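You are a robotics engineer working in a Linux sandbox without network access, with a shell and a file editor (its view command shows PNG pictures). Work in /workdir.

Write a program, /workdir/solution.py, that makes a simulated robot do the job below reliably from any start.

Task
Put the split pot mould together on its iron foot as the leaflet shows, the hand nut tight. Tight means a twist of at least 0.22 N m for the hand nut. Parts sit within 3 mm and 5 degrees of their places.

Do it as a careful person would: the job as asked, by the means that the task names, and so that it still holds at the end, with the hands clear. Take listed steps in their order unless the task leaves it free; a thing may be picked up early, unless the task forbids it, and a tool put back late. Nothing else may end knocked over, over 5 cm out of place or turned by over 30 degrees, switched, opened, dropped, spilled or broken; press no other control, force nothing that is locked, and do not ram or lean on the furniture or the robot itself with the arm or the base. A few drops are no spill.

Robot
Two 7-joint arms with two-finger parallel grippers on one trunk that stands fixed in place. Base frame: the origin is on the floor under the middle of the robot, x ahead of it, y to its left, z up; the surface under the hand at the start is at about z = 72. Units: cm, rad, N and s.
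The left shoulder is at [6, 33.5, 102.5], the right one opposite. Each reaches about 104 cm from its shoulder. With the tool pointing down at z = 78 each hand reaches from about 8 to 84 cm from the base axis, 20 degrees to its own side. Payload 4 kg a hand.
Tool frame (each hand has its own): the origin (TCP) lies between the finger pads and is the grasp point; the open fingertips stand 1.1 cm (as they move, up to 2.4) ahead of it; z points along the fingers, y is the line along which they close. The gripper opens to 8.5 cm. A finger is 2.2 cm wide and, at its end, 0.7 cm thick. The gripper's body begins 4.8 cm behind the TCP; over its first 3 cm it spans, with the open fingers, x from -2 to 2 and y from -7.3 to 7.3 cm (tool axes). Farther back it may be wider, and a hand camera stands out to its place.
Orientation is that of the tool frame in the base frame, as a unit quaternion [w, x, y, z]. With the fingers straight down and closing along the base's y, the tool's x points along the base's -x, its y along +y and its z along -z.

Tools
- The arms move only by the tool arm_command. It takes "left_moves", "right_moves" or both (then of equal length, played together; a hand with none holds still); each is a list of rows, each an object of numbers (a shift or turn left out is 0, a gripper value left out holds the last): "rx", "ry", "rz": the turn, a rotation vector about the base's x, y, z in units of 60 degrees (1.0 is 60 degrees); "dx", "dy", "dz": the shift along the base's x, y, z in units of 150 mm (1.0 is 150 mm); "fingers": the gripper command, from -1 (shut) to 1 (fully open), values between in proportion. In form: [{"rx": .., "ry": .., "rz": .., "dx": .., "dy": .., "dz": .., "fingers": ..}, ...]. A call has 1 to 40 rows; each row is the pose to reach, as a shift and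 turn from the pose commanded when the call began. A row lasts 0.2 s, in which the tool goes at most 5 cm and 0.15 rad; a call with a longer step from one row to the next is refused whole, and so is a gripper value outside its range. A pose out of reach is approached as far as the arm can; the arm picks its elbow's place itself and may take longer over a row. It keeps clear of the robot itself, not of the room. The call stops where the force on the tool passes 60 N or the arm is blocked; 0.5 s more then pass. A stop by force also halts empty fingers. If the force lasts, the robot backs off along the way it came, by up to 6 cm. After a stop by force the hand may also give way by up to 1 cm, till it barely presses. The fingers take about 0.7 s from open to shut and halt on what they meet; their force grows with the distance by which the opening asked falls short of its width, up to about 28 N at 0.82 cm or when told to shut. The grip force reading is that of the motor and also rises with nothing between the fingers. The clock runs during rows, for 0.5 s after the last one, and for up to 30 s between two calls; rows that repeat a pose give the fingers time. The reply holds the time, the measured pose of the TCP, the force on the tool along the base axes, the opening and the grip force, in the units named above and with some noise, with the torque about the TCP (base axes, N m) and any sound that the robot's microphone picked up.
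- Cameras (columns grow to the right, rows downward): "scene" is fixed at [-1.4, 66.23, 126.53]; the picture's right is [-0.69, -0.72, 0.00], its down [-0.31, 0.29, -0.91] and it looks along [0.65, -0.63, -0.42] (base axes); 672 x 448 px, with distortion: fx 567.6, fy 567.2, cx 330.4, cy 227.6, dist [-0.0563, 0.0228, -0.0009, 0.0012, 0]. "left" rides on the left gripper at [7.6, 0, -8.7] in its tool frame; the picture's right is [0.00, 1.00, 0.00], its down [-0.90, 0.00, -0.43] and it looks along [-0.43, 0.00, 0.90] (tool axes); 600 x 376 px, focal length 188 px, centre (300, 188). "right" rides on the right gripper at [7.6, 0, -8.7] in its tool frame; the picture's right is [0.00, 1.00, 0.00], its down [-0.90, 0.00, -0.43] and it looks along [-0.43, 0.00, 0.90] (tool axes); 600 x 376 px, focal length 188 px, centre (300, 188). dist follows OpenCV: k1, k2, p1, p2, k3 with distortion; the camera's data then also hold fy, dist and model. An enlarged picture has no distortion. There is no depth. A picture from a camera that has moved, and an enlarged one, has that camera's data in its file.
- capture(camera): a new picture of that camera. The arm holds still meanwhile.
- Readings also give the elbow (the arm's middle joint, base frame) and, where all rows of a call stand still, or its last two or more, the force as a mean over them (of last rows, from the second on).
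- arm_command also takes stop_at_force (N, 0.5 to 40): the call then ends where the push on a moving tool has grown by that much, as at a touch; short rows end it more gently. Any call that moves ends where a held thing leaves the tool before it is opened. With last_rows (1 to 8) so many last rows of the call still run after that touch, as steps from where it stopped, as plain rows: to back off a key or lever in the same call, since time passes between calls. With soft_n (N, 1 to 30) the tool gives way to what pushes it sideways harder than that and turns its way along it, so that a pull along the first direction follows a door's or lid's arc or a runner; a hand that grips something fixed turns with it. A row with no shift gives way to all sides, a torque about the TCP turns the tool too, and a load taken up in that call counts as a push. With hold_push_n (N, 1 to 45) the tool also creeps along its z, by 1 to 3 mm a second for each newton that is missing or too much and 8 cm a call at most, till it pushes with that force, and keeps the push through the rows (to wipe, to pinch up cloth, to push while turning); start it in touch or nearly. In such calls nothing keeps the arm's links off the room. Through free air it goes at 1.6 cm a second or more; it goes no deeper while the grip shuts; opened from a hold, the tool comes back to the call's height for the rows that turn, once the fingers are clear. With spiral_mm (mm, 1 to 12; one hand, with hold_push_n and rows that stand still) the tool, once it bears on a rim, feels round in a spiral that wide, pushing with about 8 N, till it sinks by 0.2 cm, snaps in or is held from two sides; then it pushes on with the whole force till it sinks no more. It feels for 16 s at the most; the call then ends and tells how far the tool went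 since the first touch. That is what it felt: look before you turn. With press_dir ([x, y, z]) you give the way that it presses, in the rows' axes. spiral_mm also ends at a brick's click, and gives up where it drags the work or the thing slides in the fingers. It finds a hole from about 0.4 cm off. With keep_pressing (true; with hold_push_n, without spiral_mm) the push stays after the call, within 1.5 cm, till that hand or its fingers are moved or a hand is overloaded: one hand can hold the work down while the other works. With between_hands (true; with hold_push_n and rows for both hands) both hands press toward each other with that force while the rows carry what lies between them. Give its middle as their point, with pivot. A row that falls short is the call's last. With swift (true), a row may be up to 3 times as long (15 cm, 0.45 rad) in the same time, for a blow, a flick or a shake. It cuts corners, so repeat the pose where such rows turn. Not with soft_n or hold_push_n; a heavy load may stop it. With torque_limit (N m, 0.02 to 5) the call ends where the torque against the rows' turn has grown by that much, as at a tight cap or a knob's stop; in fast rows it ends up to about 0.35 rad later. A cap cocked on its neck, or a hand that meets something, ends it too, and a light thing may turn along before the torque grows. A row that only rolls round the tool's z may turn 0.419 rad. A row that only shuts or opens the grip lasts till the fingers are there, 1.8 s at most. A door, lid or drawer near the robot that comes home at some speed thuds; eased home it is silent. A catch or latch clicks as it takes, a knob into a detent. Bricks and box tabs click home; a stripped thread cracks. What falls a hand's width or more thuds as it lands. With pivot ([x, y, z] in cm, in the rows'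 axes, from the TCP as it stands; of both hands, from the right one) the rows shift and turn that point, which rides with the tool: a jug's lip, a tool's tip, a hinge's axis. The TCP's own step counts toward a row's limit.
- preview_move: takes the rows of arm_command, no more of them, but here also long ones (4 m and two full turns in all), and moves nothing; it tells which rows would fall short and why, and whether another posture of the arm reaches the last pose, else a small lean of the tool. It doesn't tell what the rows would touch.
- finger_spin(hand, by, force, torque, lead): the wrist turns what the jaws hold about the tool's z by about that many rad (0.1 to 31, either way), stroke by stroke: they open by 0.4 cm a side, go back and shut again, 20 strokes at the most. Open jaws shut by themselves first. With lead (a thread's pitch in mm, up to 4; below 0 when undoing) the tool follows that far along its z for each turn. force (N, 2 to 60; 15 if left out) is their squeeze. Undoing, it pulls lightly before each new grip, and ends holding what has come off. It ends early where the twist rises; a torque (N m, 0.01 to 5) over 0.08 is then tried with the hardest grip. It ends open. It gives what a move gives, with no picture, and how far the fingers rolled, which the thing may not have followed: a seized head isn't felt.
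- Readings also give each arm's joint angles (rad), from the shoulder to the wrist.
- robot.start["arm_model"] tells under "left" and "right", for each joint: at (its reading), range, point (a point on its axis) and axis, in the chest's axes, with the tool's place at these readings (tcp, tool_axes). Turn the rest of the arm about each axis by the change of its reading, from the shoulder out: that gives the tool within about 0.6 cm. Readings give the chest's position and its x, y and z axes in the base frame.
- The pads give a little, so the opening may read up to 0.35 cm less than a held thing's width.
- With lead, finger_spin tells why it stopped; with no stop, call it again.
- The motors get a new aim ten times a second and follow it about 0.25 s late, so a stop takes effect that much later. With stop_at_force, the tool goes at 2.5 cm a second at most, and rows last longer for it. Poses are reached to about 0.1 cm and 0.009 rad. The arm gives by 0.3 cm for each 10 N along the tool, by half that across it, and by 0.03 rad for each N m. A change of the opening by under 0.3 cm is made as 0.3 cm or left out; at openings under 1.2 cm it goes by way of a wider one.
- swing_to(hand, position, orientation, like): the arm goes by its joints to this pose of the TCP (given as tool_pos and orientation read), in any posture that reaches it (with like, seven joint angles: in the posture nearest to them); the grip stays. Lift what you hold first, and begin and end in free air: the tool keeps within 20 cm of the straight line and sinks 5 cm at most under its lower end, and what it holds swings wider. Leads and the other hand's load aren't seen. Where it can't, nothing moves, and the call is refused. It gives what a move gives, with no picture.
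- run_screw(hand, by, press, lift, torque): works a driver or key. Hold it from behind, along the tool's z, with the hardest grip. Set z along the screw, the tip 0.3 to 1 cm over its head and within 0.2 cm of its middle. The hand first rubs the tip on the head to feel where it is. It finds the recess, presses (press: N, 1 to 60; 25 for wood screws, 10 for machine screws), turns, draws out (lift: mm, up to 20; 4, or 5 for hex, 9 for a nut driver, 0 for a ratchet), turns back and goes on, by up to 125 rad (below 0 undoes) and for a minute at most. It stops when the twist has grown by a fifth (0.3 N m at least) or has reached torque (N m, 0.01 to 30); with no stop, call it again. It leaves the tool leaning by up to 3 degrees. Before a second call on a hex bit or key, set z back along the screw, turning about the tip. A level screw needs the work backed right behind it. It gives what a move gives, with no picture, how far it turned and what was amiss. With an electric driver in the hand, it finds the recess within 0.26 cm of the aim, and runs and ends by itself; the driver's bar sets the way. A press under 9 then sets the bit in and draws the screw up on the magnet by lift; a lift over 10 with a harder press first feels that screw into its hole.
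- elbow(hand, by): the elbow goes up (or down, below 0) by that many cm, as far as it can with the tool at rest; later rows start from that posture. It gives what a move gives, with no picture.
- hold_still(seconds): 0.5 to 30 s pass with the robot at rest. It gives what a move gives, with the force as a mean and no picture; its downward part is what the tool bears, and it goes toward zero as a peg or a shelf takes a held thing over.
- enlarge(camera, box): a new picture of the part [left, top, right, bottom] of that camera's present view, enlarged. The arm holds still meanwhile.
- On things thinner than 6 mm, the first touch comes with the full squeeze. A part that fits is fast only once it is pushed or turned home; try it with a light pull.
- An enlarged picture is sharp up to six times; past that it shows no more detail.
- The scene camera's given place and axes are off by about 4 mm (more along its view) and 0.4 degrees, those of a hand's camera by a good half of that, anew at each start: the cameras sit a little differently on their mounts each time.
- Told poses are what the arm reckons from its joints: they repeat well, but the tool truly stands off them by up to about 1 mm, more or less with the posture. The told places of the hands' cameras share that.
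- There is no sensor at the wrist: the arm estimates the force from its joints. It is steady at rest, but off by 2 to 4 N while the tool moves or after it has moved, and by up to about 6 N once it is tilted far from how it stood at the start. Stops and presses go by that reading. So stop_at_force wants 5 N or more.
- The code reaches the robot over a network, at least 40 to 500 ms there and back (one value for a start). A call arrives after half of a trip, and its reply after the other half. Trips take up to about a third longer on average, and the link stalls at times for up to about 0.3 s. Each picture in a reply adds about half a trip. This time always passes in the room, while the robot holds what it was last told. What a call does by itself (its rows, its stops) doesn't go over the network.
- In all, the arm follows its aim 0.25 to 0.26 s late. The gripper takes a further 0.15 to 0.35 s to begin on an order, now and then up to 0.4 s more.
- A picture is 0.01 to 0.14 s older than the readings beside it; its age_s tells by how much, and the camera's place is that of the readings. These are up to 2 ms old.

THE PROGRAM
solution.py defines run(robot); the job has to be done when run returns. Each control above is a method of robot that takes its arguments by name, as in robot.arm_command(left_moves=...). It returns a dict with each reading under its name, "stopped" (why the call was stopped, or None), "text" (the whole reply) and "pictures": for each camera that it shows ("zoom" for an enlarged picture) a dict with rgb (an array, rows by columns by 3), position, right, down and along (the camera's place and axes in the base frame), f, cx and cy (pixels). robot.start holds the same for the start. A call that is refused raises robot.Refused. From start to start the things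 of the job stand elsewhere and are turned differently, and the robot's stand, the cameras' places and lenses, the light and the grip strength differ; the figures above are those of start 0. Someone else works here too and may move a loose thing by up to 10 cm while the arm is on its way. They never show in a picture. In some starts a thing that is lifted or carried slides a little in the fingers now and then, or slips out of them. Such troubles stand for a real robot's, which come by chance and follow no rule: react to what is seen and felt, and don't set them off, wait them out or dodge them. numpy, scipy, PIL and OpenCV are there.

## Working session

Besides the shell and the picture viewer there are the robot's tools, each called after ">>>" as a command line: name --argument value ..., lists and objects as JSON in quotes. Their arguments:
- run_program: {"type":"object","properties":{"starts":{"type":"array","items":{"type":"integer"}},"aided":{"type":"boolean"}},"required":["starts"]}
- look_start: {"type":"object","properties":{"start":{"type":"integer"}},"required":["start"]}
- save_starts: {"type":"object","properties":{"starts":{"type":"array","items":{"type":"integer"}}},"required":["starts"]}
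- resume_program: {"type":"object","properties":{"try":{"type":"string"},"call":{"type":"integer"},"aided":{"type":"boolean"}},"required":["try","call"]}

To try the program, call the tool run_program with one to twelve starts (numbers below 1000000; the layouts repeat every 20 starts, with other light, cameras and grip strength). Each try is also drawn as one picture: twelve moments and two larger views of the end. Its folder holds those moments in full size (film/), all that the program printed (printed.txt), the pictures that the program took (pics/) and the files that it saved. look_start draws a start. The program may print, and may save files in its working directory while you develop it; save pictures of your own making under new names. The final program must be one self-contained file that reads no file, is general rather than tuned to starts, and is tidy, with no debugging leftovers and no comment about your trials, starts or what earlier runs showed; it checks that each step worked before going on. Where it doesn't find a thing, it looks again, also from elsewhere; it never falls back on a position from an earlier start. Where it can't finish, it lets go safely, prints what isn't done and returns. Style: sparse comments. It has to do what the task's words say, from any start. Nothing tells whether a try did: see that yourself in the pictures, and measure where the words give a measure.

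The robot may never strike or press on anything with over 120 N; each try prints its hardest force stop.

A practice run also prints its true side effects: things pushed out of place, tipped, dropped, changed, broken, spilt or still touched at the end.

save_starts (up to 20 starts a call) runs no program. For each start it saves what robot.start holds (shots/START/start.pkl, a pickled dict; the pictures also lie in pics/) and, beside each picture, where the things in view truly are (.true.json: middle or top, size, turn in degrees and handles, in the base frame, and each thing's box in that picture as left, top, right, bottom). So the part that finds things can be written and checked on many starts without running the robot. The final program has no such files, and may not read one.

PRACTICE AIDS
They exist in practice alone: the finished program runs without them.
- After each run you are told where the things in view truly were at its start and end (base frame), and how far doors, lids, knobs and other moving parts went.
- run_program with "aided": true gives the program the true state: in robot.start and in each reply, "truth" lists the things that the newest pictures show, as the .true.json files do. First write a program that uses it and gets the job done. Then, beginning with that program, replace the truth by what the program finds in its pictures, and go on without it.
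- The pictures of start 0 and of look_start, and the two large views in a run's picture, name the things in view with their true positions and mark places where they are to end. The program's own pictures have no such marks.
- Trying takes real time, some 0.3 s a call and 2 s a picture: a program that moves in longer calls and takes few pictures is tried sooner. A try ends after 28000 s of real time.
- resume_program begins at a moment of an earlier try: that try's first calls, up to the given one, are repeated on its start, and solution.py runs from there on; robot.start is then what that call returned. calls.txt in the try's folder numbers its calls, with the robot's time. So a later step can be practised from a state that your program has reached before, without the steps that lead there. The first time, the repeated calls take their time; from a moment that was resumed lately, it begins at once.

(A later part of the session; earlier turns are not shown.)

View /workdir/runs/002_start0/pics/001_zoom.png

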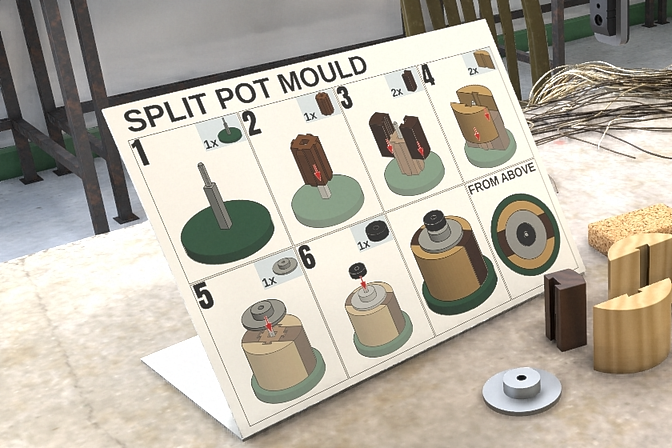

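View /workdir/runs/002_start0/pics/003_zoom.png

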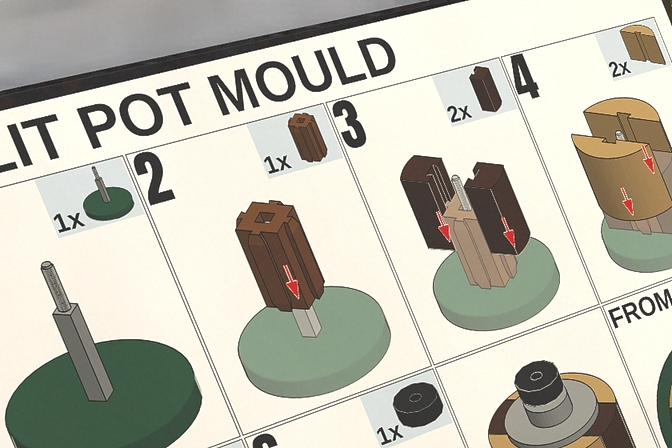

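View /workdir/runs/002_start0/pics/006_zoom.png

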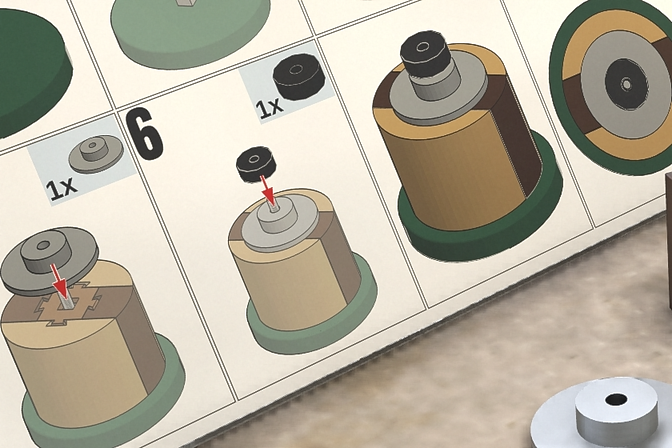

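View /workdir/runs/002_start0/pics/007_zoom.png

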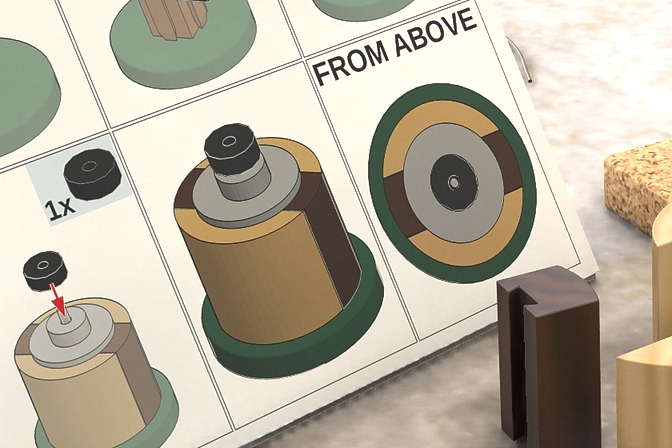

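View /workdir/runs/002_start0/pics/008_zoom.png

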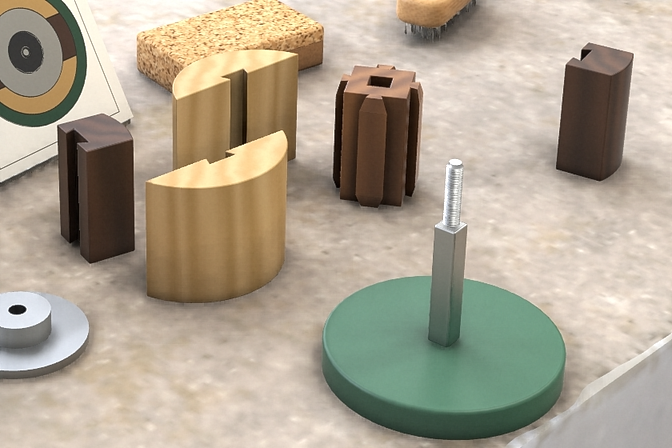

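View /workdir/runs/002_start0/pics/009_zoom.png

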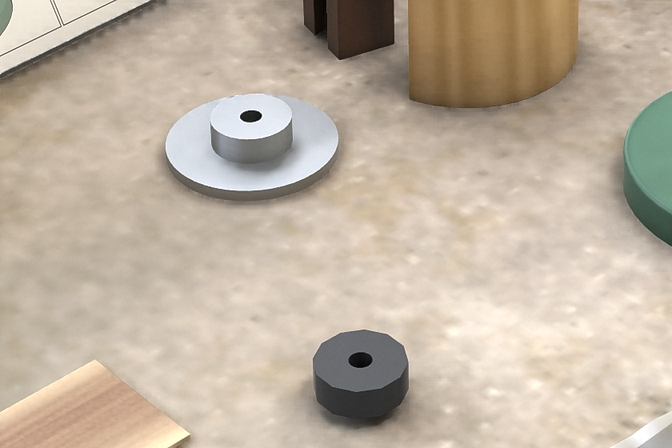

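```bash
cd /workdir; cat > /tmp/a.py <<'EOF'
import json, pickle, numpy as np, cv2
for s in range(20):
    st = pickle.load(open(f'shots/{s}/start.pkl','rb'))
    T = {}
    for c in ('scene','left','right'):
        for t in json.load(open(f'shots/{s}/pics/000_{c}.true.json'))['things']:
            T[(t['name'], tuple(t['centre']))] = t
    print('---', s, st['left_tool_pos'], st['right_tool_pos'], st['chest position'], st['pictures']['scene']['position'], st['pictures']['scene']['along'])
    for t in T.values():
        print('   ', t['name'], t['centre'], t.get('size'), t.get('yaw'), t.get('tilt'), t.get('foot_top_z'))
for c in ('scene','left','right'):
    ims = [pickle.load(open(f'shots/{s}/start.pkl','rb'))['pictures'][c]['rgb'] for s in range(20)]
    for k in range(0,20,6):
        b = ims[k:k+6]
        while len(b)<6: b.append(np.zeros_like(b[0]))
        m = np.vstack([np.hstack(b[:2]),np.hstack(b[2:4]),np.hstack(b[4:])])
        cv2.imwrite(f'/tmp/m_{c}_{k}.png', m[...,::-1])
EOF
python3 /tmp/a.py
```

```text
--- 0 [41.21, 20.53, 111.78] [43.27, -15.6, 106.81] [0.01, -0.01, 102.47] [ -1.4   66.23 126.53] [ 0.6538 -0.6261 -0.4248]
    iron mould foot [45.7, 2.6, 77.8] [12.0, 12.0, 11.6] 6.0 0 [72.0, 83.6]
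    dovetailed core [59.7, -8.6, 75.5] [4.8, 4.8, 7.0] -58.0 0 [72.0, 79.0]
    wide mould cheek [67.4, -3.5, 75.5] [3.2, 9.3, 7.0] -5.0 0 [72.0, 79.0]
    wide mould cheek [58.6, 4.4, 75.5] [3.2, 9.3, 7.0] 174.0 0 [72.0, 79.0]
    narrow mould cheek [66.5, 6.9, 75.5] [3.2, 3.6, 7.0] -104.0 0 [72.0, 79.0]
    narrow mould cheek [52.6, -20.2, 75.5] [3.2, 3.6, 7.0] -167.0 0 [72.0, 79.0]
    clamp plate [62.4, 16.2, 72.8] [7.2, 7.2, 1.7] -11.0 0 [72.0, 73.7]
    hand nut [47.6, 23.3, 72.8] [3.4, 3.4, 1.7] 43.0 0 [72.0, 73.7]
    trigger of the sprayer [71.2, -40.1, 89.1] None None None None
    spray head of the water sprayer [70.8, -42.3, 83.1] [9.0, 3.6, 20.6] -100.0 0 [72.8, 93.4]
    blank plywood tag [53.0, 34.0, 72.1] [10.0, 5.6, 0.2] -90.0 0 [72.0, 72.2]
--- 1 [43.49, 14.89, 109.77] [42.86, -16.72, 112.02] [0.01, 0.01, 102.49] [  8.16 -67.67 122.63] [ 0.4659  0.7978 -0.3827]
    iron mould foot [44.3, -4.5, 77.8] [12.0, 12.0, 11.6] 163.0 0 [72.0, 83.6]
    dovetailed core [45.5, -16.8, 75.5] [4.8, 4.8, 7.0] -97.0 0 [72.0, 79.0]
    wide mould cheek [58.7, -2.9, 75.5] [3.2, 9.3, 7.0] -143.0 0 [72.0, 79.0]
    wide mould cheek [47.0, 21.4, 75.6] [3.2, 9.3, 7.0] 167.0 2 [71.9, 79.2]
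    narrow mould cheek [61.5, -11.6, 75.5] [3.2, 3.6, 7.0] 153.0 0 [72.0, 79.0]
    narrow mould cheek [52.5, -20.7, 75.5] [3.2, 3.6, 7.0] -132.0 0 [72.0, 79.0]
    clamp plate [55.4, 10.0, 72.8] [7.2, 7.2, 1.7] 159.0 0 [72.0, 73.7]
    hand nut [43.0, 11.4, 72.8] [3.4, 3.4, 1.7] 28.0 0 [72.0, 73.7]
    blank plywood tag [49.6, 29.9, 72.1] [10.0, 5.6, 0.2] -101.0 0 [72.0, 72.2]
    trigger of the sprayer [66.2, -45.1, 89.1] None None None None
    leaflet [77.1, 12.9, 85.3] [42.0, 19.3, 26.5] -90.0 0 [72.0, 98.5]
    spray head of the water sprayer [65.8, -47.3, 83.1] [9.0, 3.6, 20.6] -100.0 0 [72.8, 93.4]
--- 2 [46.01, 28.96, 104.33] [52.69, -13.3, 103.03] [0.0, 0.01, 102.48] [ -0.82  79.42 126.58] [ 0.5306 -0.7143 -0.4563]
    iron mould foot [47.6, 3.7, 77.8] [12.0, 12.0, 11.6] -17.0 0 [72.0, 83.6]
    dovetailed core [41.3, -11.9, 75.5] [4.8, 4.8, 7.0] -20.0 0 [72.0, 79.0]
    wide mould cheek [50.8, 15.2, 75.5] [3.2, 9.3, 7.0] -89.0 0 [72.0, 79.0]
    wide mould cheek [51.0, 25.6, 75.5] [3.2, 9.3, 7.0] 154.0 0 [72.0, 79.0]
    narrow mould cheek [48.4, -12.2, 75.5] [3.2, 3.6, 7.0] -64.0 0 [72.0, 79.0]
    narrow mould cheek [57.0, -13.2, 75.5] [3.2, 3.6, 7.0] 52.0 0 [72.0, 79.0]
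    clamp plate [37.6, 17.4, 72.8] [7.2, 7.2, 1.7] 82.0 0 [72.0, 73.7]
    hand nut [34.5, 37.4, 72.8] [3.4, 3.4, 1.7] 41.0 0 [72.0, 73.7]
    trigger of the sprayer [61.2, -40.1, 89.1] None None None None
    blank plywood tag [43.0, 34.0, 72.1] [10.0, 5.6, 0.2] -90.0 0 [72.0, 72.2]
    sanding block [67.0, -14.0, 73.5] [11.0, 6.2, 3.0] 80.0 0 [72.0, 75.0]
    spray head of the water sprayer [60.8, -42.3, 83.1] [9.0, 3.6, 20.6] -100.0 0 [72.8, 93.4]
    leaflet [68.8, 17.4, 85.3] [42.0, 19.3, 26.5] -88.0 0 [72.0, 98.5]
    small bristle brush [62.0, -30.0, 73.7] [9.5, 3.6, 3.4] 105.0 0 [72.0, 75.4]
    rubber stamp [39.0, 49.0, 75.9] [6.2, 3.2, 7.8] 90.0 0 [72.0, 79.8]
    water sprayer [60.5, -44.0, 79.8] [6.4, 6.4, 15.6] -100.0 0 [72.0, 87.6]
--- 3 [48.07, 25.29, 107.18] [40.89, -21.05, 108.48] [0.0, 0.01, 102.49] [ 41.24 -76.9  118.4 ] [ 0.1385  0.9267 -0.3492]
    iron mould foot [54.8, -3.2, 77.8] [12.0, 12.0, 11.6] 162.0 0 [72.0, 83.6]
    dovetailed core [69.7, -19.7, 75.5] [4.8, 4.8, 7.0] 161.0 0 [72.0, 79.0]
    wide mould cheek [68.6, 10.4, 75.5] [3.2, 9.3, 7.0] -52.0 0 [72.0, 79.0]
    wide mould cheek [58.7, 15.5, 75.5] [3.2, 9.3, 7.0] -4.0 0 [72.0, 79.0]
    narrow mould cheek [54.9, -20.2, 75.5] [3.2, 3.6, 7.0] -165.0 0 [72.0, 79.0]
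    narrow mould cheek [69.4, -7.9, 75.5] [3.2, 3.6, 7.0] 67.0 0 [72.0, 79.0]
    clamp plate [51.1, 11.9, 72.8] [7.2, 7.2, 1.7] -92.0 0 [72.0, 73.7]
    hand nut [69.7, 23.7, 72.8] [3.4, 3.4, 1.7] -169.0 0 [72.0, 73.7]
    blank plywood tag [58.0, 29.0, 72.1] [10.0, 5.6, 0.2] -90.0 0 [72.0, 72.2]
    rubber stamp [54.0, 44.0, 75.9] [6.2, 3.2, 7.8] 90.0 0 [72.0, 79.8]
--- 4 [41.91, 18.99, 110.81] [41.64, -19.65, 111.77] [-0.01, -0.02, 102.48] [  1.05  87.45 107.24] [ 0.5062 -0.8351 -0.2154]
    iron mould foot [45.5, -2.5, 77.8] [12.0, 12.0, 11.6] -12.0 0 [72.0, 83.6]
    dovetailed core [32.4, -6.7, 75.5] [4.8, 4.8, 7.0] 30.0 0 [72.0, 79.0]
    wide mould cheek [49.0, 15.8, 75.5] [3.2, 9.3, 7.0] 112.0 0 [72.0, 79.0]
    wide mould cheek [35.4, 36.4, 75.5] [3.2, 9.3, 7.0] -42.0 0 [72.0, 79.0]
    narrow mould cheek [33.5, -15.1, 75.5] [3.2, 3.6, 7.0] 8.0 0 [72.0, 79.0]
    narrow mould cheek [34.0, 1.0, 75.5] [3.2, 3.6, 7.0] -33.0 0 [72.0, 79.0]
    clamp plate [35.2, 14.6, 72.8] [7.2, 7.2, 1.7] 106.0 0 [72.0, 73.7]
    hand nut [58.6, 26.4, 72.8] [3.4, 3.4, 1.7] -72.0 0 [72.0, 73.7]
    trigger of the sprayer [61.2, -35.1, 89.1] None None None None
    spray head of the water sprayer [60.8, -37.3, 83.1] [9.0, 3.6, 20.6] -100.0 0 [72.8, 93.4]
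    water sprayer [60.5, -39.0, 79.8] [6.4, 6.4, 15.6] -100.0 0 [72.0, 87.6]
    small bristle brush [62.0, -25.0, 73.7] [9.5, 3.6, 3.4] 105.0 0 [72.0, 75.4]
    blank plywood tag [43.0, 39.0, 72.1] [10.0, 5.6, 0.2] -90.0 0 [72.0, 72.2]
    leaflet [75.3, 21.0, 85.3] [42.0, 19.3, 26.5] -89.0 0 [72.0, 98.5]
--- 5 [45.29, 30.02, 103.26] [45.22, -8.49, 111.36] [-0.02, -0.01, 102.48] [  4.02  81.55 123.28] [ 0.4779 -0.786  -0.3922]
    iron mould foot [46.0, 4.8, 77.8] [12.0, 12.0, 11.6] -90.0 0 [72.0, 83.6]
    dovetailed core [33.4, -5.9, 75.5] [4.8, 4.8, 7.0] 46.0 0 [72.0, 79.0]
    wide mould cheek [56.3, 14.9, 75.5] [3.2, 9.3, 7.0] -3.0 0 [72.0, 79.0]
    wide mould cheek [45.8, 25.8, 75.5] [3.2, 9.3, 7.0] 19.0 0 [72.0, 79.0]
    narrow mould cheek [42.4, -10.4, 75.5] [3.2, 3.6, 7.0] 46.0 0 [72.0, 79.0]
    narrow mould cheek [57.8, -11.0, 75.5] [3.2, 3.6, 7.0] -52.0 0 [72.0, 79.0]
    clamp plate [36.1, 22.7, 72.8] [7.2, 7.2, 1.7] 104.0 0 [72.0, 73.7]
    hand nut [51.2, 37.0, 72.8] [3.4, 3.4, 1.7] 178.0 0 [72.0, 73.7]
    blank plywood tag [43.0, 39.0, 72.1] [10.0, 5.6, 0.2] -90.0 0 [72.0, 72.2]
    leaflet [73.2, 19.8, 85.3] [42.0, 19.3, 26.5] -88.0 0 [72.0, 98.5]
    rubber stamp [39.0, 54.0, 75.9] [6.2, 3.2, 7.8] 90.0 0 [72.0, 79.8]
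    trigger of the sprayer [61.2, -35.1, 89.1] None None None None
    spray head of the water sprayer [60.8, -37.3, 83.1] [9.0, 3.6, 20.6] -100.0 0 [72.8, 93.4]
    sanding block [67.0, -9.0, 73.5] [11.0, 6.2, 3.0] 80.0 0 [72.0, 75.0]
    small bristle brush [62.0, -25.0, 73.7] [9.5, 3.6, 3.4] 105.0 0 [72.0, 75.4]
--- 6 [44.8, 30.84, 112.05] [45.25, -8.3, 105.6] [0.0, 0.02, 102.48] [  4.56  77.94 123.  ] [ 0.5606 -0.7348 -0.3819]
    iron mould foot [62.6, 6.0, 77.8] [12.0, 12.0, 11.6] -136.0 0 [72.0, 83.6]
    dovetailed core [57.9, -16.5, 75.5] [4.8, 4.8, 7.0] 80.0 0 [72.0, 79.0]
    wide mould cheek [65.8, 19.0, 75.5] [3.2, 9.3, 7.0] -86.0 0 [72.0, 79.0]
    wide mould cheek [67.6, 38.6, 75.5] [3.2, 9.3, 7.0] -56.0 0 [72.0, 79.0]
    narrow mould cheek [49.1, -6.9, 75.5] [3.2, 3.6, 7.0] 83.0 0 [72.0, 79.0]
    narrow mould cheek [70.7, -12.4, 75.5] [3.2, 3.6, 7.0] -64.0 0 [72.0, 79.0]
    clamp plate [49.5, 19.9, 72.8] [7.2, 7.2, 1.7] 0.0 0 [72.0, 73.7]
    hand nut [60.4, 29.8, 72.8] [3.4, 3.4, 1.7] 74.0 0 [72.0, 73.7]
    blank plywood tag [58.0, 39.0, 72.1] [10.0, 5.6, 0.2] -90.0 0 [72.0, 72.2]
    trigger of the sprayer [76.2, -35.1, 89.1] None None None None
    rubber stamp [54.0, 54.0, 75.9] [6.2, 3.2, 7.8] 90.0 0 [72.0, 79.8]
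--- 7 [49.08, 23.31, 104.07] [42.44, -17.72, 107.46] [0.0, -0.0, 102.48] [  8.69  91.22 114.08] [ 0.4715 -0.8338 -0.2872]
    iron mould foot [54.7, -12.0, 77.8] [12.0, 12.0, 11.6] 0.0 0 [72.0, 83.6]
    dovetailed core [40.8, 7.9, 75.5] [4.8, 4.8, 7.0] -22.0 0 [72.0, 79.0]
    wide mould cheek [54.6, 21.1, 75.5] [3.2, 9.3, 7.0] -59.0 0 [72.0, 79.0]
    wide mould cheek [34.6, 34.6, 75.5] [3.2, 9.3, 7.0] 13.0 0 [72.0, 79.0]
    narrow mould cheek [33.3, -11.5, 75.5] [3.2, 3.6, 7.0] -70.0 0 [72.0, 79.0]
    narrow mould cheek [53.5, -0.4, 75.5] [3.2, 3.6, 7.0] -104.0 0 [72.0, 79.0]
    clamp plate [35.1, 21.1, 72.8] [7.2, 7.2, 1.7] 151.0 0 [72.0, 73.7]
    hand nut [40.2, 0.1, 72.8] [3.4, 3.4, 1.7] -42.0 0 [72.0, 73.7]
    trigger of the sprayer [61.2, -35.1, 89.1] None None None None
    spray head of the water sprayer [60.8, -37.3, 83.1] [9.0, 3.6, 20.6] -100.0 0 [72.8, 93.4]
    leaflet [74.4, 21.5, 85.3] [42.0, 19.3, 26.5] -101.0 0 [72.0, 98.5]
    blank plywood tag [43.0, 39.0, 72.1] [10.0, 5.6, 0.2] -90.0 0 [72.0, 72.2]
    small bristle brush [62.0, -25.0, 73.7] [9.5, 3.6, 3.4] 105.0 0 [72.0, 75.4]
    water sprayer [60.5, -39.0, 79.8] [6.4, 6.4, 15.6] -100.0 0 [72.0, 87.6]
    sanding block [67.0, -9.0, 73.5] [11.0, 6.2, 3.0] 80.0 0 [72.0, 75.0]
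    rubber stamp [39.0, 54.0, 75.9] [6.2, 3.2, 7.8] 90.0 0 [72.0, 79.8]
--- 8 [44.34, 12.1, 109.84] [47.66, -25.99, 102.87] [0.01, -0.0, 102.48] [  9.06 -73.41 117.41] [ 0.4427  0.8323 -0.3338]
    iron mould foot [48.6, -1.6, 77.8] [12.0, 12.0, 11.6] -110.0 0 [72.0, 83.6]
    dovetailed core [47.3, -26.1, 75.5] [4.8, 4.8, 7.0] -170.0 0 [72.0, 79.0]
    wide mould cheek [63.0, -4.4, 75.5] [3.2, 9.3, 7.0] 87.0 0 [72.0, 79.0]
    wide mould cheek [55.6, 17.4, 75.5] [3.2, 9.3, 7.0] -75.0 0 [72.0, 79.0]
    narrow mould cheek [49.3, -14.8, 75.5] [3.2, 3.6, 7.0] -55.0 0 [72.0, 79.0]
    narrow mould cheek [56.2, -18.2, 75.5] [3.2, 3.6, 7.0] 7.0 0 [72.0, 79.0]
    clamp plate [44.5, 13.9, 72.8] [7.2, 7.2, 1.7] -14.0 0 [72.0, 73.7]
    hand nut [66.6, 15.2, 72.8] [3.4, 3.4, 1.7] -95.0 0 [72.0, 73.7]
    trigger of the sprayer [71.2, -45.1, 89.1] None None None None
    spray head of the water sprayer [70.8, -47.3, 83.1] [9.0, 3.6, 20.6] -100.0 0 [72.8, 93.4]
    small bristle brush [72.0, -35.0, 73.7] [9.5, 3.6, 3.4] 105.0 0 [72.0, 75.4]
    water sprayer [70.5, -49.0, 79.8] [6.4, 6.4, 15.6] -100.0 0 [72.0, 87.6]
    sanding block [77.0, -19.0, 73.5] [11.0, 6.2, 3.0] 80.0 0 [72.0, 75.0]
    blank plywood tag [53.0, 29.0, 72.1] [10.0, 5.6, 0.2] -90.0 0 [72.0, 72.2]
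--- 9 [44.35, 12.23, 112.12] [42.64, -33.76, 108.18] [0.01, -0.01, 102.48] [ 14.38  71.74 124.52] [ 0.3884 -0.8181 -0.4241]
    iron mould foot [49.3, -11.8, 77.8] [12.0, 12.0, 11.6] -142.0 0 [72.0, 83.6]
    dovetailed core [35.6, -6.8, 75.5] [4.8, 4.8, 7.0] 9.0 0 [72.0, 79.0]
    wide mould cheek [48.2, 6.7, 75.5] [3.2, 9.3, 7.0] -103.0 0 [72.0, 79.0]
    wide mould cheek [54.2, 17.6, 75.5] [3.2, 9.3, 7.0] 148.0 0 [72.0, 79.0]
    narrow mould cheek [37.6, -28.5, 75.5] [3.2, 3.6, 7.0] 177.0 0 [72.0, 79.0]
    narrow mould cheek [44.5, -26.5, 75.5] [3.2, 3.6, 7.0] -46.0 0 [72.0, 79.0]
    clamp plate [36.1, 3.9, 72.8] [7.2, 7.2, 1.7] -100.0 0 [72.0, 73.7]
    hand nut [34.2, 17.8, 72.8] [3.4, 3.4, 1.7] -161.0 0 [72.0, 73.7]
    trigger of the sprayer [61.2, -50.1, 89.1] None None None None
    spray head of the water sprayer [60.8, -52.3, 83.1] [9.0, 3.6, 20.6] -100.0 0 [72.8, 93.4]
    small bristle brush [62.0, -40.0, 73.7] [9.5, 3.6, 3.4] 105.0 0 [72.0, 75.4]
    water sprayer [60.5, -54.0, 79.8] [6.4, 6.4, 15.6] -100.0 0 [72.0, 87.6]
    blank plywood tag [43.0, 24.0, 72.1] [10.0, 5.6, 0.2] -90.0 0 [72.0, 72.2]
    sanding block [67.0, -24.0, 73.5] [11.0, 6.2, 3.0] 80.0 0 [72.0, 75.0]
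    leaflet [74.3, 6.2, 85.3] [42.0, 19.3, 26.5] -94.0 0 [72.0, 98.5]
--- 10 [46.61, 27.96, 108.67] [44.67, -10.9, 107.68] [-0.01, 0.01, 102.51] [-3.0000e-02  7.8960e+01  1.2011e+02] [ 0.6572 -0.6616 -0.3609]
    iron mould foot [63.5, 7.5, 77.8] [12.0, 12.0, 11.6] -93.0 0 [72.0, 83.6]
    dovetailed core [49.6, 18.4, 75.5] [4.8, 4.8, 7.0] 130.0 0 [72.0, 79.0]
    wide mould cheek [62.0, 25.3, 75.5] [3.2, 9.3, 7.0] 1.0 0 [72.0, 79.0]
    wide mould cheek [67.9, 42.3, 75.5] [3.2, 9.3, 7.0] 61.0 0 [72.0, 79.0]
    narrow mould cheek [73.5, -4.8, 75.5] [3.2, 3.6, 7.0] -33.0 0 [72.0, 79.0]
    narrow mould cheek [49.8, -2.2, 75.5] [3.2, 3.6, 7.0] -42.0 0 [72.0, 79.0]
    clamp plate [50.1, 27.6, 72.8] [7.2, 7.2, 1.7] 79.0 0 [72.0, 73.7]
    hand nut [66.4, 34.3, 72.8] [3.4, 3.4, 1.7] 126.0 0 [72.0, 73.7]
    trigger of the sprayer [76.2, -30.1, 89.1] None None None None
    blank plywood tag [58.0, 44.0, 72.1] [10.0, 5.6, 0.2] -90.0 0 [72.0, 72.2]
    spray head of the water sprayer [75.8, -32.3, 83.1] [9.0, 3.6, 20.6] -100.0 0 [72.8, 93.4]
--- 11 [51.32, 17.92, 102.04] [48.03, -25.48, 104.74] [-0.0, -0.01, 102.48] [ 27.22  76.51 125.19] [ 0.3343 -0.8377 -0.4319]
    iron mould foot [56.9, -10.3, 77.8] [12.0, 12.0, 11.6] 80.0 0 [72.0, 83.6]
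    dovetailed core [51.9, -24.0, 75.5] [4.8, 4.8, 7.0] 73.0 0 [72.0, 79.0]
    wide mould cheek [65.7, 9.0, 75.5] [3.2, 9.3, 7.0] -154.0 0 [72.0, 79.0]
    wide mould cheek [63.4, 21.8, 75.5] [3.2, 9.3, 7.0] 37.0 0 [72.0, 79.0]
    narrow mould cheek [49.8, 2.6, 75.5] [3.2, 3.6, 7.0] -115.0 0 [72.0, 79.0]
    narrow mould cheek [58.6, 3.0, 75.5] [3.2, 3.6, 7.0] -82.0 0 [72.0, 79.0]
    clamp plate [50.6, 11.3, 72.8] [7.2, 7.2, 1.7] 100.0 0 [72.0, 73.7]
    hand nut [43.2, -9.8, 72.8] [3.4, 3.4, 1.7] 86.0 0 [72.0, 73.7]
    blank plywood tag [53.0, 29.0, 72.1] [10.0, 5.6, 0.2] -90.0 0 [72.0, 72.2]
    spray head of the water sprayer [70.8, -47.3, 83.1] [9.0, 3.6, 20.6] -100.0 0 [72.8, 93.4]
    rubber stamp [49.0, 44.0, 75.9] [6.2, 3.2, 7.8] 90.0 0 [72.0, 79.8]
    leaflet [84.9, 11.2, 85.3] [42.0, 19.3, 26.5] -100.0 0 [72.0, 98.5]
    small bristle brush [72.0, -35.0, 73.7] [9.5, 3.6, 3.4] 105.0 0 [72.0, 75.4]
    water sprayer [70.5, -49.0, 79.8] [6.4, 6.4, 15.6] -100.0 0 [72.0, 87.6]
    sanding block [77.0, -19.0, 73.5] [11.0, 6.2, 3.0] 80.0 0 [72.0, 75.0]
--- 12 [42.32, 17.9, 109.48] [46.25, -28.49, 105.65] [-0.01, 0.02, 102.48] [  8.69 -70.73 127.44] [ 0.5155  0.7483 -0.4176]
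    iron mould foot [55.3, -8.5, 77.8] [12.0, 12.0, 11.6] -100.0 0 [72.0, 83.6]
    dovetailed core [43.3, -8.6, 75.5] [4.8, 4.8, 7.0] -176.0 0 [72.0, 79.0]
    wide mould cheek [58.9, 8.0, 75.5] [3.2, 9.3, 7.0] -84.0 0 [72.0, 79.0]
    wide mould cheek [44.0, 18.5, 75.5] [3.2, 9.3, 7.0] -2.0 0 [72.0, 79.0]
    narrow mould cheek [63.2, -19.0, 75.5] [3.2, 3.6, 7.0] -80.0 0 [72.0, 79.0]
    narrow mould cheek [63.2, -28.6, 75.5] [3.2, 3.6, 7.0] -89.0 0 [72.0, 79.0]
    clamp plate [46.7, 6.2, 72.8] [7.2, 7.2, 1.7] -56.0 0 [72.0, 73.7]
    hand nut [66.2, -2.3, 72.8] [3.4, 3.4, 1.7] -26.0 0 [72.0, 73.7]
    trigger of the sprayer [71.2, -50.1, 89.1] None None None None
    spray head of the water sprayer [70.8, -52.3, 83.1] [9.0, 3.6, 20.6] -100.0 0 [72.8, 93.4]
    blank plywood tag [53.0, 24.0, 72.1] [10.0, 5.6, 0.2] -90.0 0 [72.0, 72.2]
    rubber stamp [49.0, 39.0, 75.9] [6.2, 3.2, 7.8] 90.0 0 [72.0, 79.8]
    small bristle brush [72.0, -40.0, 73.7] [9.5, 3.6, 3.4] 105.0 0 [72.0, 75.4]
    water sprayer [70.5, -54.0, 79.8] [6.4, 6.4, 15.6] -100.0 0 [72.0, 87.6]
    sanding block [77.0, -24.0, 73.5] [11.0, 6.2, 3.0] 80.0 0 [72.0, 75.0]
--- 13 [40.75, 21.33, 108.82] [44.95, -9.73, 102.84] [-0.0, -0.0, 102.48] [ 30.59  87.4  117.72] [ 0.1357 -0.9355 -0.3262]
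    iron mould foot [37.7, 1.8, 77.8] [12.0, 12.0, 11.6] 6.0 0 [72.0, 83.6]
    dovetailed core [55.9, -13.8, 75.5] [4.8, 4.8, 7.0] -160.0 0 [72.0, 79.0]
    wide mould cheek [55.7, 15.6, 75.5] [3.2, 9.3, 7.0] -89.0 0 [72.0, 79.0]
    wide mould cheek [49.6, 22.2, 75.5] [3.2, 9.3, 7.0] 87.0 0 [72.0, 79.0]
    narrow mould cheek [51.2, -1.7, 75.5] [3.2, 3.6, 7.0] 160.0 0 [72.0, 79.0]
    narrow mould cheek [45.0, -18.9, 75.5] [3.2, 3.6, 7.0] -53.0 0 [72.0, 79.0]
    clamp plate [37.4, 16.3, 72.8] [7.2, 7.2, 1.7] -156.0 0 [72.0, 73.7]
    hand nut [49.8, 8.3, 72.8] [3.4, 3.4, 1.7] -165.0 0 [72.0, 73.7]
    sanding block [67.0, -14.0, 73.5] [11.0, 6.2, 3.0] 80.0 0 [72.0, 75.0]
    trigger of the sprayer [61.2, -40.1, 89.1] None None None None
    spray head of the water sprayer [60.8, -42.3, 83.1] [9.0, 3.6, 20.6] -100.0 0 [72.8, 93.4]
    blank plywood tag [43.0, 34.0, 72.1] [10.0, 5.6, 0.2] -90.0 0 [72.0, 72.2]
    small bristle brush [62.0, -30.0, 73.7] [9.5, 3.6, 3.4] 105.0 0 [72.0, 75.4]
    leaflet [73.7, 16.8, 85.3] [42.0, 19.3, 26.5] -94.0 0 [72.0, 98.5]
    rubber stamp [39.0, 49.0, 75.9] [6.2, 3.2, 7.8] 90.0 0 [72.0, 79.8]
    water sprayer [60.5, -44.0, 79.8] [6.4, 6.4, 15.6] -100.0 0 [72.0, 87.6]
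--- 14 [43.04, 16.11, 108.74] [48.89, -23.66, 107.11] [0.01, 0.01, 102.48] [  0.45  73.09 126.51] [ 0.6253 -0.652  -0.4289]
    iron mould foot [58.4, -1.3, 77.8] [12.0, 12.0, 11.6] -89.0 0 [72.0, 83.6]
    dovetailed core [53.8, -12.0, 75.5] [4.8, 4.8, 7.0] -162.0 0 [72.0, 79.0]
    wide mould cheek [62.0, 18.1, 75.5] [3.2, 9.3, 7.0] -145.0 0 [72.0, 79.0]
    wide mould cheek [50.9, 20.9, 75.5] [3.2, 9.3, 7.0] -173.0 0 [72.0, 79.0]
    narrow mould cheek [68.4, -7.0, 75.5] [3.2, 3.6, 7.0] -22.0 0 [72.0, 79.0]
    narrow mould cheek [45.1, -13.2, 75.5] [3.2, 3.6, 7.0] -173.0 0 [72.0, 79.0]
    clamp plate [46.3, 1.2, 72.8] [7.2, 7.2, 1.7] 75.0 0 [72.0, 73.7]
    hand nut [43.7, 24.3, 72.8] [3.4, 3.4, 1.7] 89.0 0 [72.0, 73.7]
    trigger of the sprayer [71.2, -40.1, 89.1] None None None None
    spray head of the water sprayer [70.8, -42.3, 83.1] [9.0, 3.6, 20.6] -100.0 0 [72.8, 93.4]
    small bristle brush [72.0, -30.0, 73.7] [9.5, 3.6, 3.4] 105.0 0 [72.0, 75.4]
    water sprayer [70.5, -44.0, 79.8] [6.4, 6.4, 15.6] -100.0 0 [72.0, 87.6]
    blank plywood tag [53.0, 34.0, 72.1] [10.0, 5.6, 0.2] -90.0 0 [72.0, 72.2]
    sanding block [77.0, -14.0, 73.5] [11.0, 6.2, 3.0] 80.0 0 [72.0, 75.0]
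--- 15 [42.57, 17.29, 108.78] [44.38, -12.0, 105.73] [0.0, 0.02, 102.47] [ 28.9   91.41 105.35] [ 0.2252 -0.9587 -0.1738]
    iron mould foot [51.5, -1.5, 77.8] [12.0, 12.0, 11.6] -86.0 0 [72.0, 83.6]
    dovetailed core [43.7, -21.1, 75.5] [4.8, 4.8, 7.0] -153.0 0 [72.0, 79.0]
    wide mould cheek [53.1, 13.4, 75.5] [3.2, 9.3, 7.0] -70.0 0 [72.0, 79.0]
    wide mould cheek [56.7, 23.1, 75.5] [3.2, 9.3, 7.0] -98.0 0 [72.0, 79.0]
    narrow mould cheek [48.2, -14.1, 75.5] [3.2, 3.6, 7.0] 63.0 0 [72.0, 79.0]
    narrow mould cheek [63.9, -19.3, 75.5] [3.2, 3.6, 7.0] -31.0 0 [72.0, 79.0]
    clamp plate [41.8, 14.5, 72.8] [7.2, 7.2, 1.7] -152.0 0 [72.0, 73.7]
    hand nut [40.1, -0.8, 72.8] [3.4, 3.4, 1.7] -16.0 0 [72.0, 73.7]
    trigger of the sprayer [66.2, -40.1, 89.1] None None None None
    spray head of the water sprayer [65.8, -42.3, 83.1] [9.0, 3.6, 20.6] -100.0 0 [72.8, 93.4]
    blank plywood tag [48.0, 34.0, 72.1] [10.0, 5.6, 0.2] -90.0 0 [72.0, 72.2]
    sanding block [72.0, -14.0, 73.5] [11.0, 6.2, 3.0] 80.0 0 [72.0, 75.0]
    small bristle brush [67.0, -30.0, 73.7] [9.5, 3.6, 3.4] 105.0 0 [72.0, 75.4]
--- 16 [48.21, 25.18, 106.72] [43.58, -14.6, 110.91] [0.01, -0.01, 102.49] [ 24.91  87.1  119.02] [ 0.2949 -0.889  -0.3503]
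    iron mould foot [44.3, -1.5, 77.8] [12.0, 12.0, 11.6] -170.0 0 [72.0, 83.6]
    dovetailed core [45.7, 23.3, 75.5] [4.8, 4.8, 7.0] -113.0 0 [72.0, 79.0]
    wide mould cheek [65.9, 15.5, 75.5] [3.2, 9.3, 7.0] 13.0 0 [72.0, 79.0]
    wide mould cheek [47.7, 34.0, 75.6] [3.2, 9.3, 7.0] -179.0 2 [71.9, 79.2]
    narrow mould cheek [57.4, 0.6, 75.5] [3.2, 3.6, 7.0] -14.0 0 [72.0, 79.0]
    narrow mould cheek [67.7, 6.6, 75.5] [3.2, 3.6, 7.0] -177.0 0 [72.0, 79.0]
    clamp plate [55.8, 18.6, 72.8] [7.2, 7.2, 1.7] -127.0 0 [72.0, 73.7]
    hand nut [61.3, 31.4, 72.8] [3.4, 3.4, 1.7] -59.0 0 [72.0, 73.7]
    blank plywood tag [49.9, 42.7, 72.1] [10.0, 5.6, 0.2] -97.0 0 [72.0, 72.2]
    trigger of the sprayer [71.2, -35.1, 89.1] None None None None
    spray head of the water sprayer [70.8, -37.3, 83.1] [9.0, 3.6, 20.6] -100.0 0 [72.8, 93.4]
    rubber stamp [49.0, 54.0, 75.9] [6.2, 3.2, 7.8] 90.0 0 [72.0, 79.8]
    leaflet [83.6, 20.3, 85.3] [42.0, 19.3, 26.5] -85.0 0 [72.0, 98.5]
--- 17 [42.64, 17.26, 110.59] [41.95, -18.84, 111.46] [0.01, 0.0, 102.49] [ 22.99  83.28 122.09] [ 0.2192 -0.8801 -0.4212]
    iron mould foot [49.3, 3.0, 77.8] [12.0, 12.0, 11.6] 97.0 0 [72.0, 83.6]
    dovetailed core [40.1, -14.5, 75.5] [4.8, 4.8, 7.0] -4.0 0 [72.0, 79.0]
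    wide mould cheek [36.6, 3.6, 75.5] [3.2, 9.3, 7.0] 29.0 0 [72.0, 79.0]
    wide mould cheek [55.2, 26.2, 75.5] [3.2, 9.3, 7.0] 97.0 0 [72.0, 79.0]
    narrow mould cheek [49.7, -12.9, 75.5] [3.2, 3.6, 7.0] -16.0 0 [72.0, 79.0]
    narrow mould cheek [49.1, -22.0, 75.5] [3.2, 3.6, 7.0] -16.0 0 [72.0, 79.0]
    clamp plate [43.4, 15.4, 72.8] [7.2, 7.2, 1.7] -79.0 0 [72.0, 73.7]
    hand nut [33.7, 24.3, 72.8] [3.4, 3.4, 1.7] 152.0 0 [72.0, 73.7]
    trigger of the sprayer [61.2, -40.1, 89.1] None None None None
    spray head of the water sprayer [60.8, -42.3, 83.1] [9.0, 3.6, 20.6] -100.0 0 [72.8, 93.4]
    blank plywood tag [43.0, 34.0, 72.1] [10.0, 5.6, 0.2] -90.0 0 [72.0, 72.2]
    leaflet [72.4, 15.6, 85.3] [42.0, 19.3, 26.5] -93.0 0 [72.0, 98.5]
    small bristle brush [62.0, -30.0, 73.7] [9.5, 3.6, 3.4] 105.0 0 [72.0, 75.4]
--- 18 [43.49, 14.9, 110.91] [49.61, -22.29, 102.22] [-0.01, -0.0, 102.49] [ -5.91 -66.73 109.88] [ 0.6551  0.7213 -0.2246]
    iron mould foot [46.7, -8.0, 77.8] [12.0, 12.0, 11.6] 107.0 0 [72.0, 83.6]
    dovetailed core [61.6, 1.7, 75.5] [4.8, 4.8, 7.0] 146.0 0 [72.0, 79.0]
    wide mould cheek [58.4, 10.6, 75.5] [3.2, 9.3, 7.0] -88.0 0 [72.0, 79.0]
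    wide mould cheek [49.7, 18.5, 75.5] [3.2, 9.3, 7.0] -76.0 0 [72.0, 79.0]
    narrow mould cheek [62.1, -13.7, 75.5] [3.2, 3.6, 7.0] 0.0 0 [72.0, 79.0]
    narrow mould cheek [48.2, -26.5, 75.5] [3.2, 3.6, 7.0] -140.0 0 [72.0, 79.0]
    clamp plate [42.8, 8.7, 72.8] [7.2, 7.2, 1.7] 50.0 0 [72.0, 73.7]
    hand nut [59.5, 18.3, 72.8] [3.4, 3.4, 1.7] -126.0 0 [72.0, 73.7]
    trigger of the sprayer [71.2, -45.1, 89.1] None None None None
    spray head of the water sprayer [70.8, -47.3, 83.1] [9.0, 3.6, 20.6] -100.0 0 [72.8, 93.4]
    small bristle brush [72.0, -35.0, 73.7] [9.5, 3.6, 3.4] 105.0 0 [72.0, 75.4]
    sanding block [77.0, -19.0, 73.5] [11.0, 6.2, 3.0] 80.0 0 [72.0, 75.0]
    water sprayer [70.5, -49.0, 79.8] [6.4, 6.4, 15.6] -100.0 0 [72.0, 87.6]
    blank plywood tag [53.0, 29.0, 72.1] [10.0, 5.6, 0.2] -90.0 0 [72.0, 72.2]
--- 19 [41.88, 18.86, 108.52] [51.05, -18.39, 103.77] [0.01, -0.0, 102.47] [ 13.34 -71.55 111.01] [ 0.3234  0.9106 -0.2573]
    iron mould foot [46.7, 0.5, 77.8] [12.0, 12.0, 11.6] 140.0 0 [72.0, 83.6]
    dovetailed core [59.9, 7.5, 75.5] [4.8, 4.8, 7.0] -114.0 0 [72.0, 79.0]
    wide mould cheek [60.4, 15.6, 75.5] [3.2, 9.3, 7.0] -94.0 0 [72.0, 79.0]
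    wide mould cheek [55.5, 28.9, 75.5] [3.2, 9.3, 7.0] -40.0 0 [72.0, 79.0]
    narrow mould cheek [48.6, -13.9, 75.5] [3.2, 3.6, 7.0] -145.0 0 [72.0, 79.0]
    narrow mould cheek [48.0, -21.2, 75.5] [3.2, 3.6, 7.0] -10.0 0 [72.0, 79.0]
    clamp plate [41.2, 17.2, 72.8] [7.2, 7.2, 1.7] 34.0 0 [72.0, 73.7]
    hand nut [40.9, 28.8, 72.8] [3.4, 3.4, 1.7] -47.0 0 [72.0, 73.7]
    trigger of the sprayer [66.2, -40.1, 89.1] None None None None
    spray head of the water sprayer [65.8, -42.3, 83.1] [9.0, 3.6, 20.6] -100.0 0 [72.8, 93.4]
    small bristle brush [67.0, -30.0, 73.7] [9.5, 3.6, 3.4] 105.0 0 [72.0, 75.4]
    sanding block [72.0, -14.0, 73.5] [11.0, 6.2, 3.0] 80.0 0 [72.0, 75.0]
    water sprayer [65.5, -44.0, 79.8] [6.4, 6.4, 15.6] -100.0 0 [72.0, 87.6]
    blank plywood tag [48.0, 34.0, 72.1] [10.0, 5.6, 0.2] -90.0 0 [72.0, 72.2]
```

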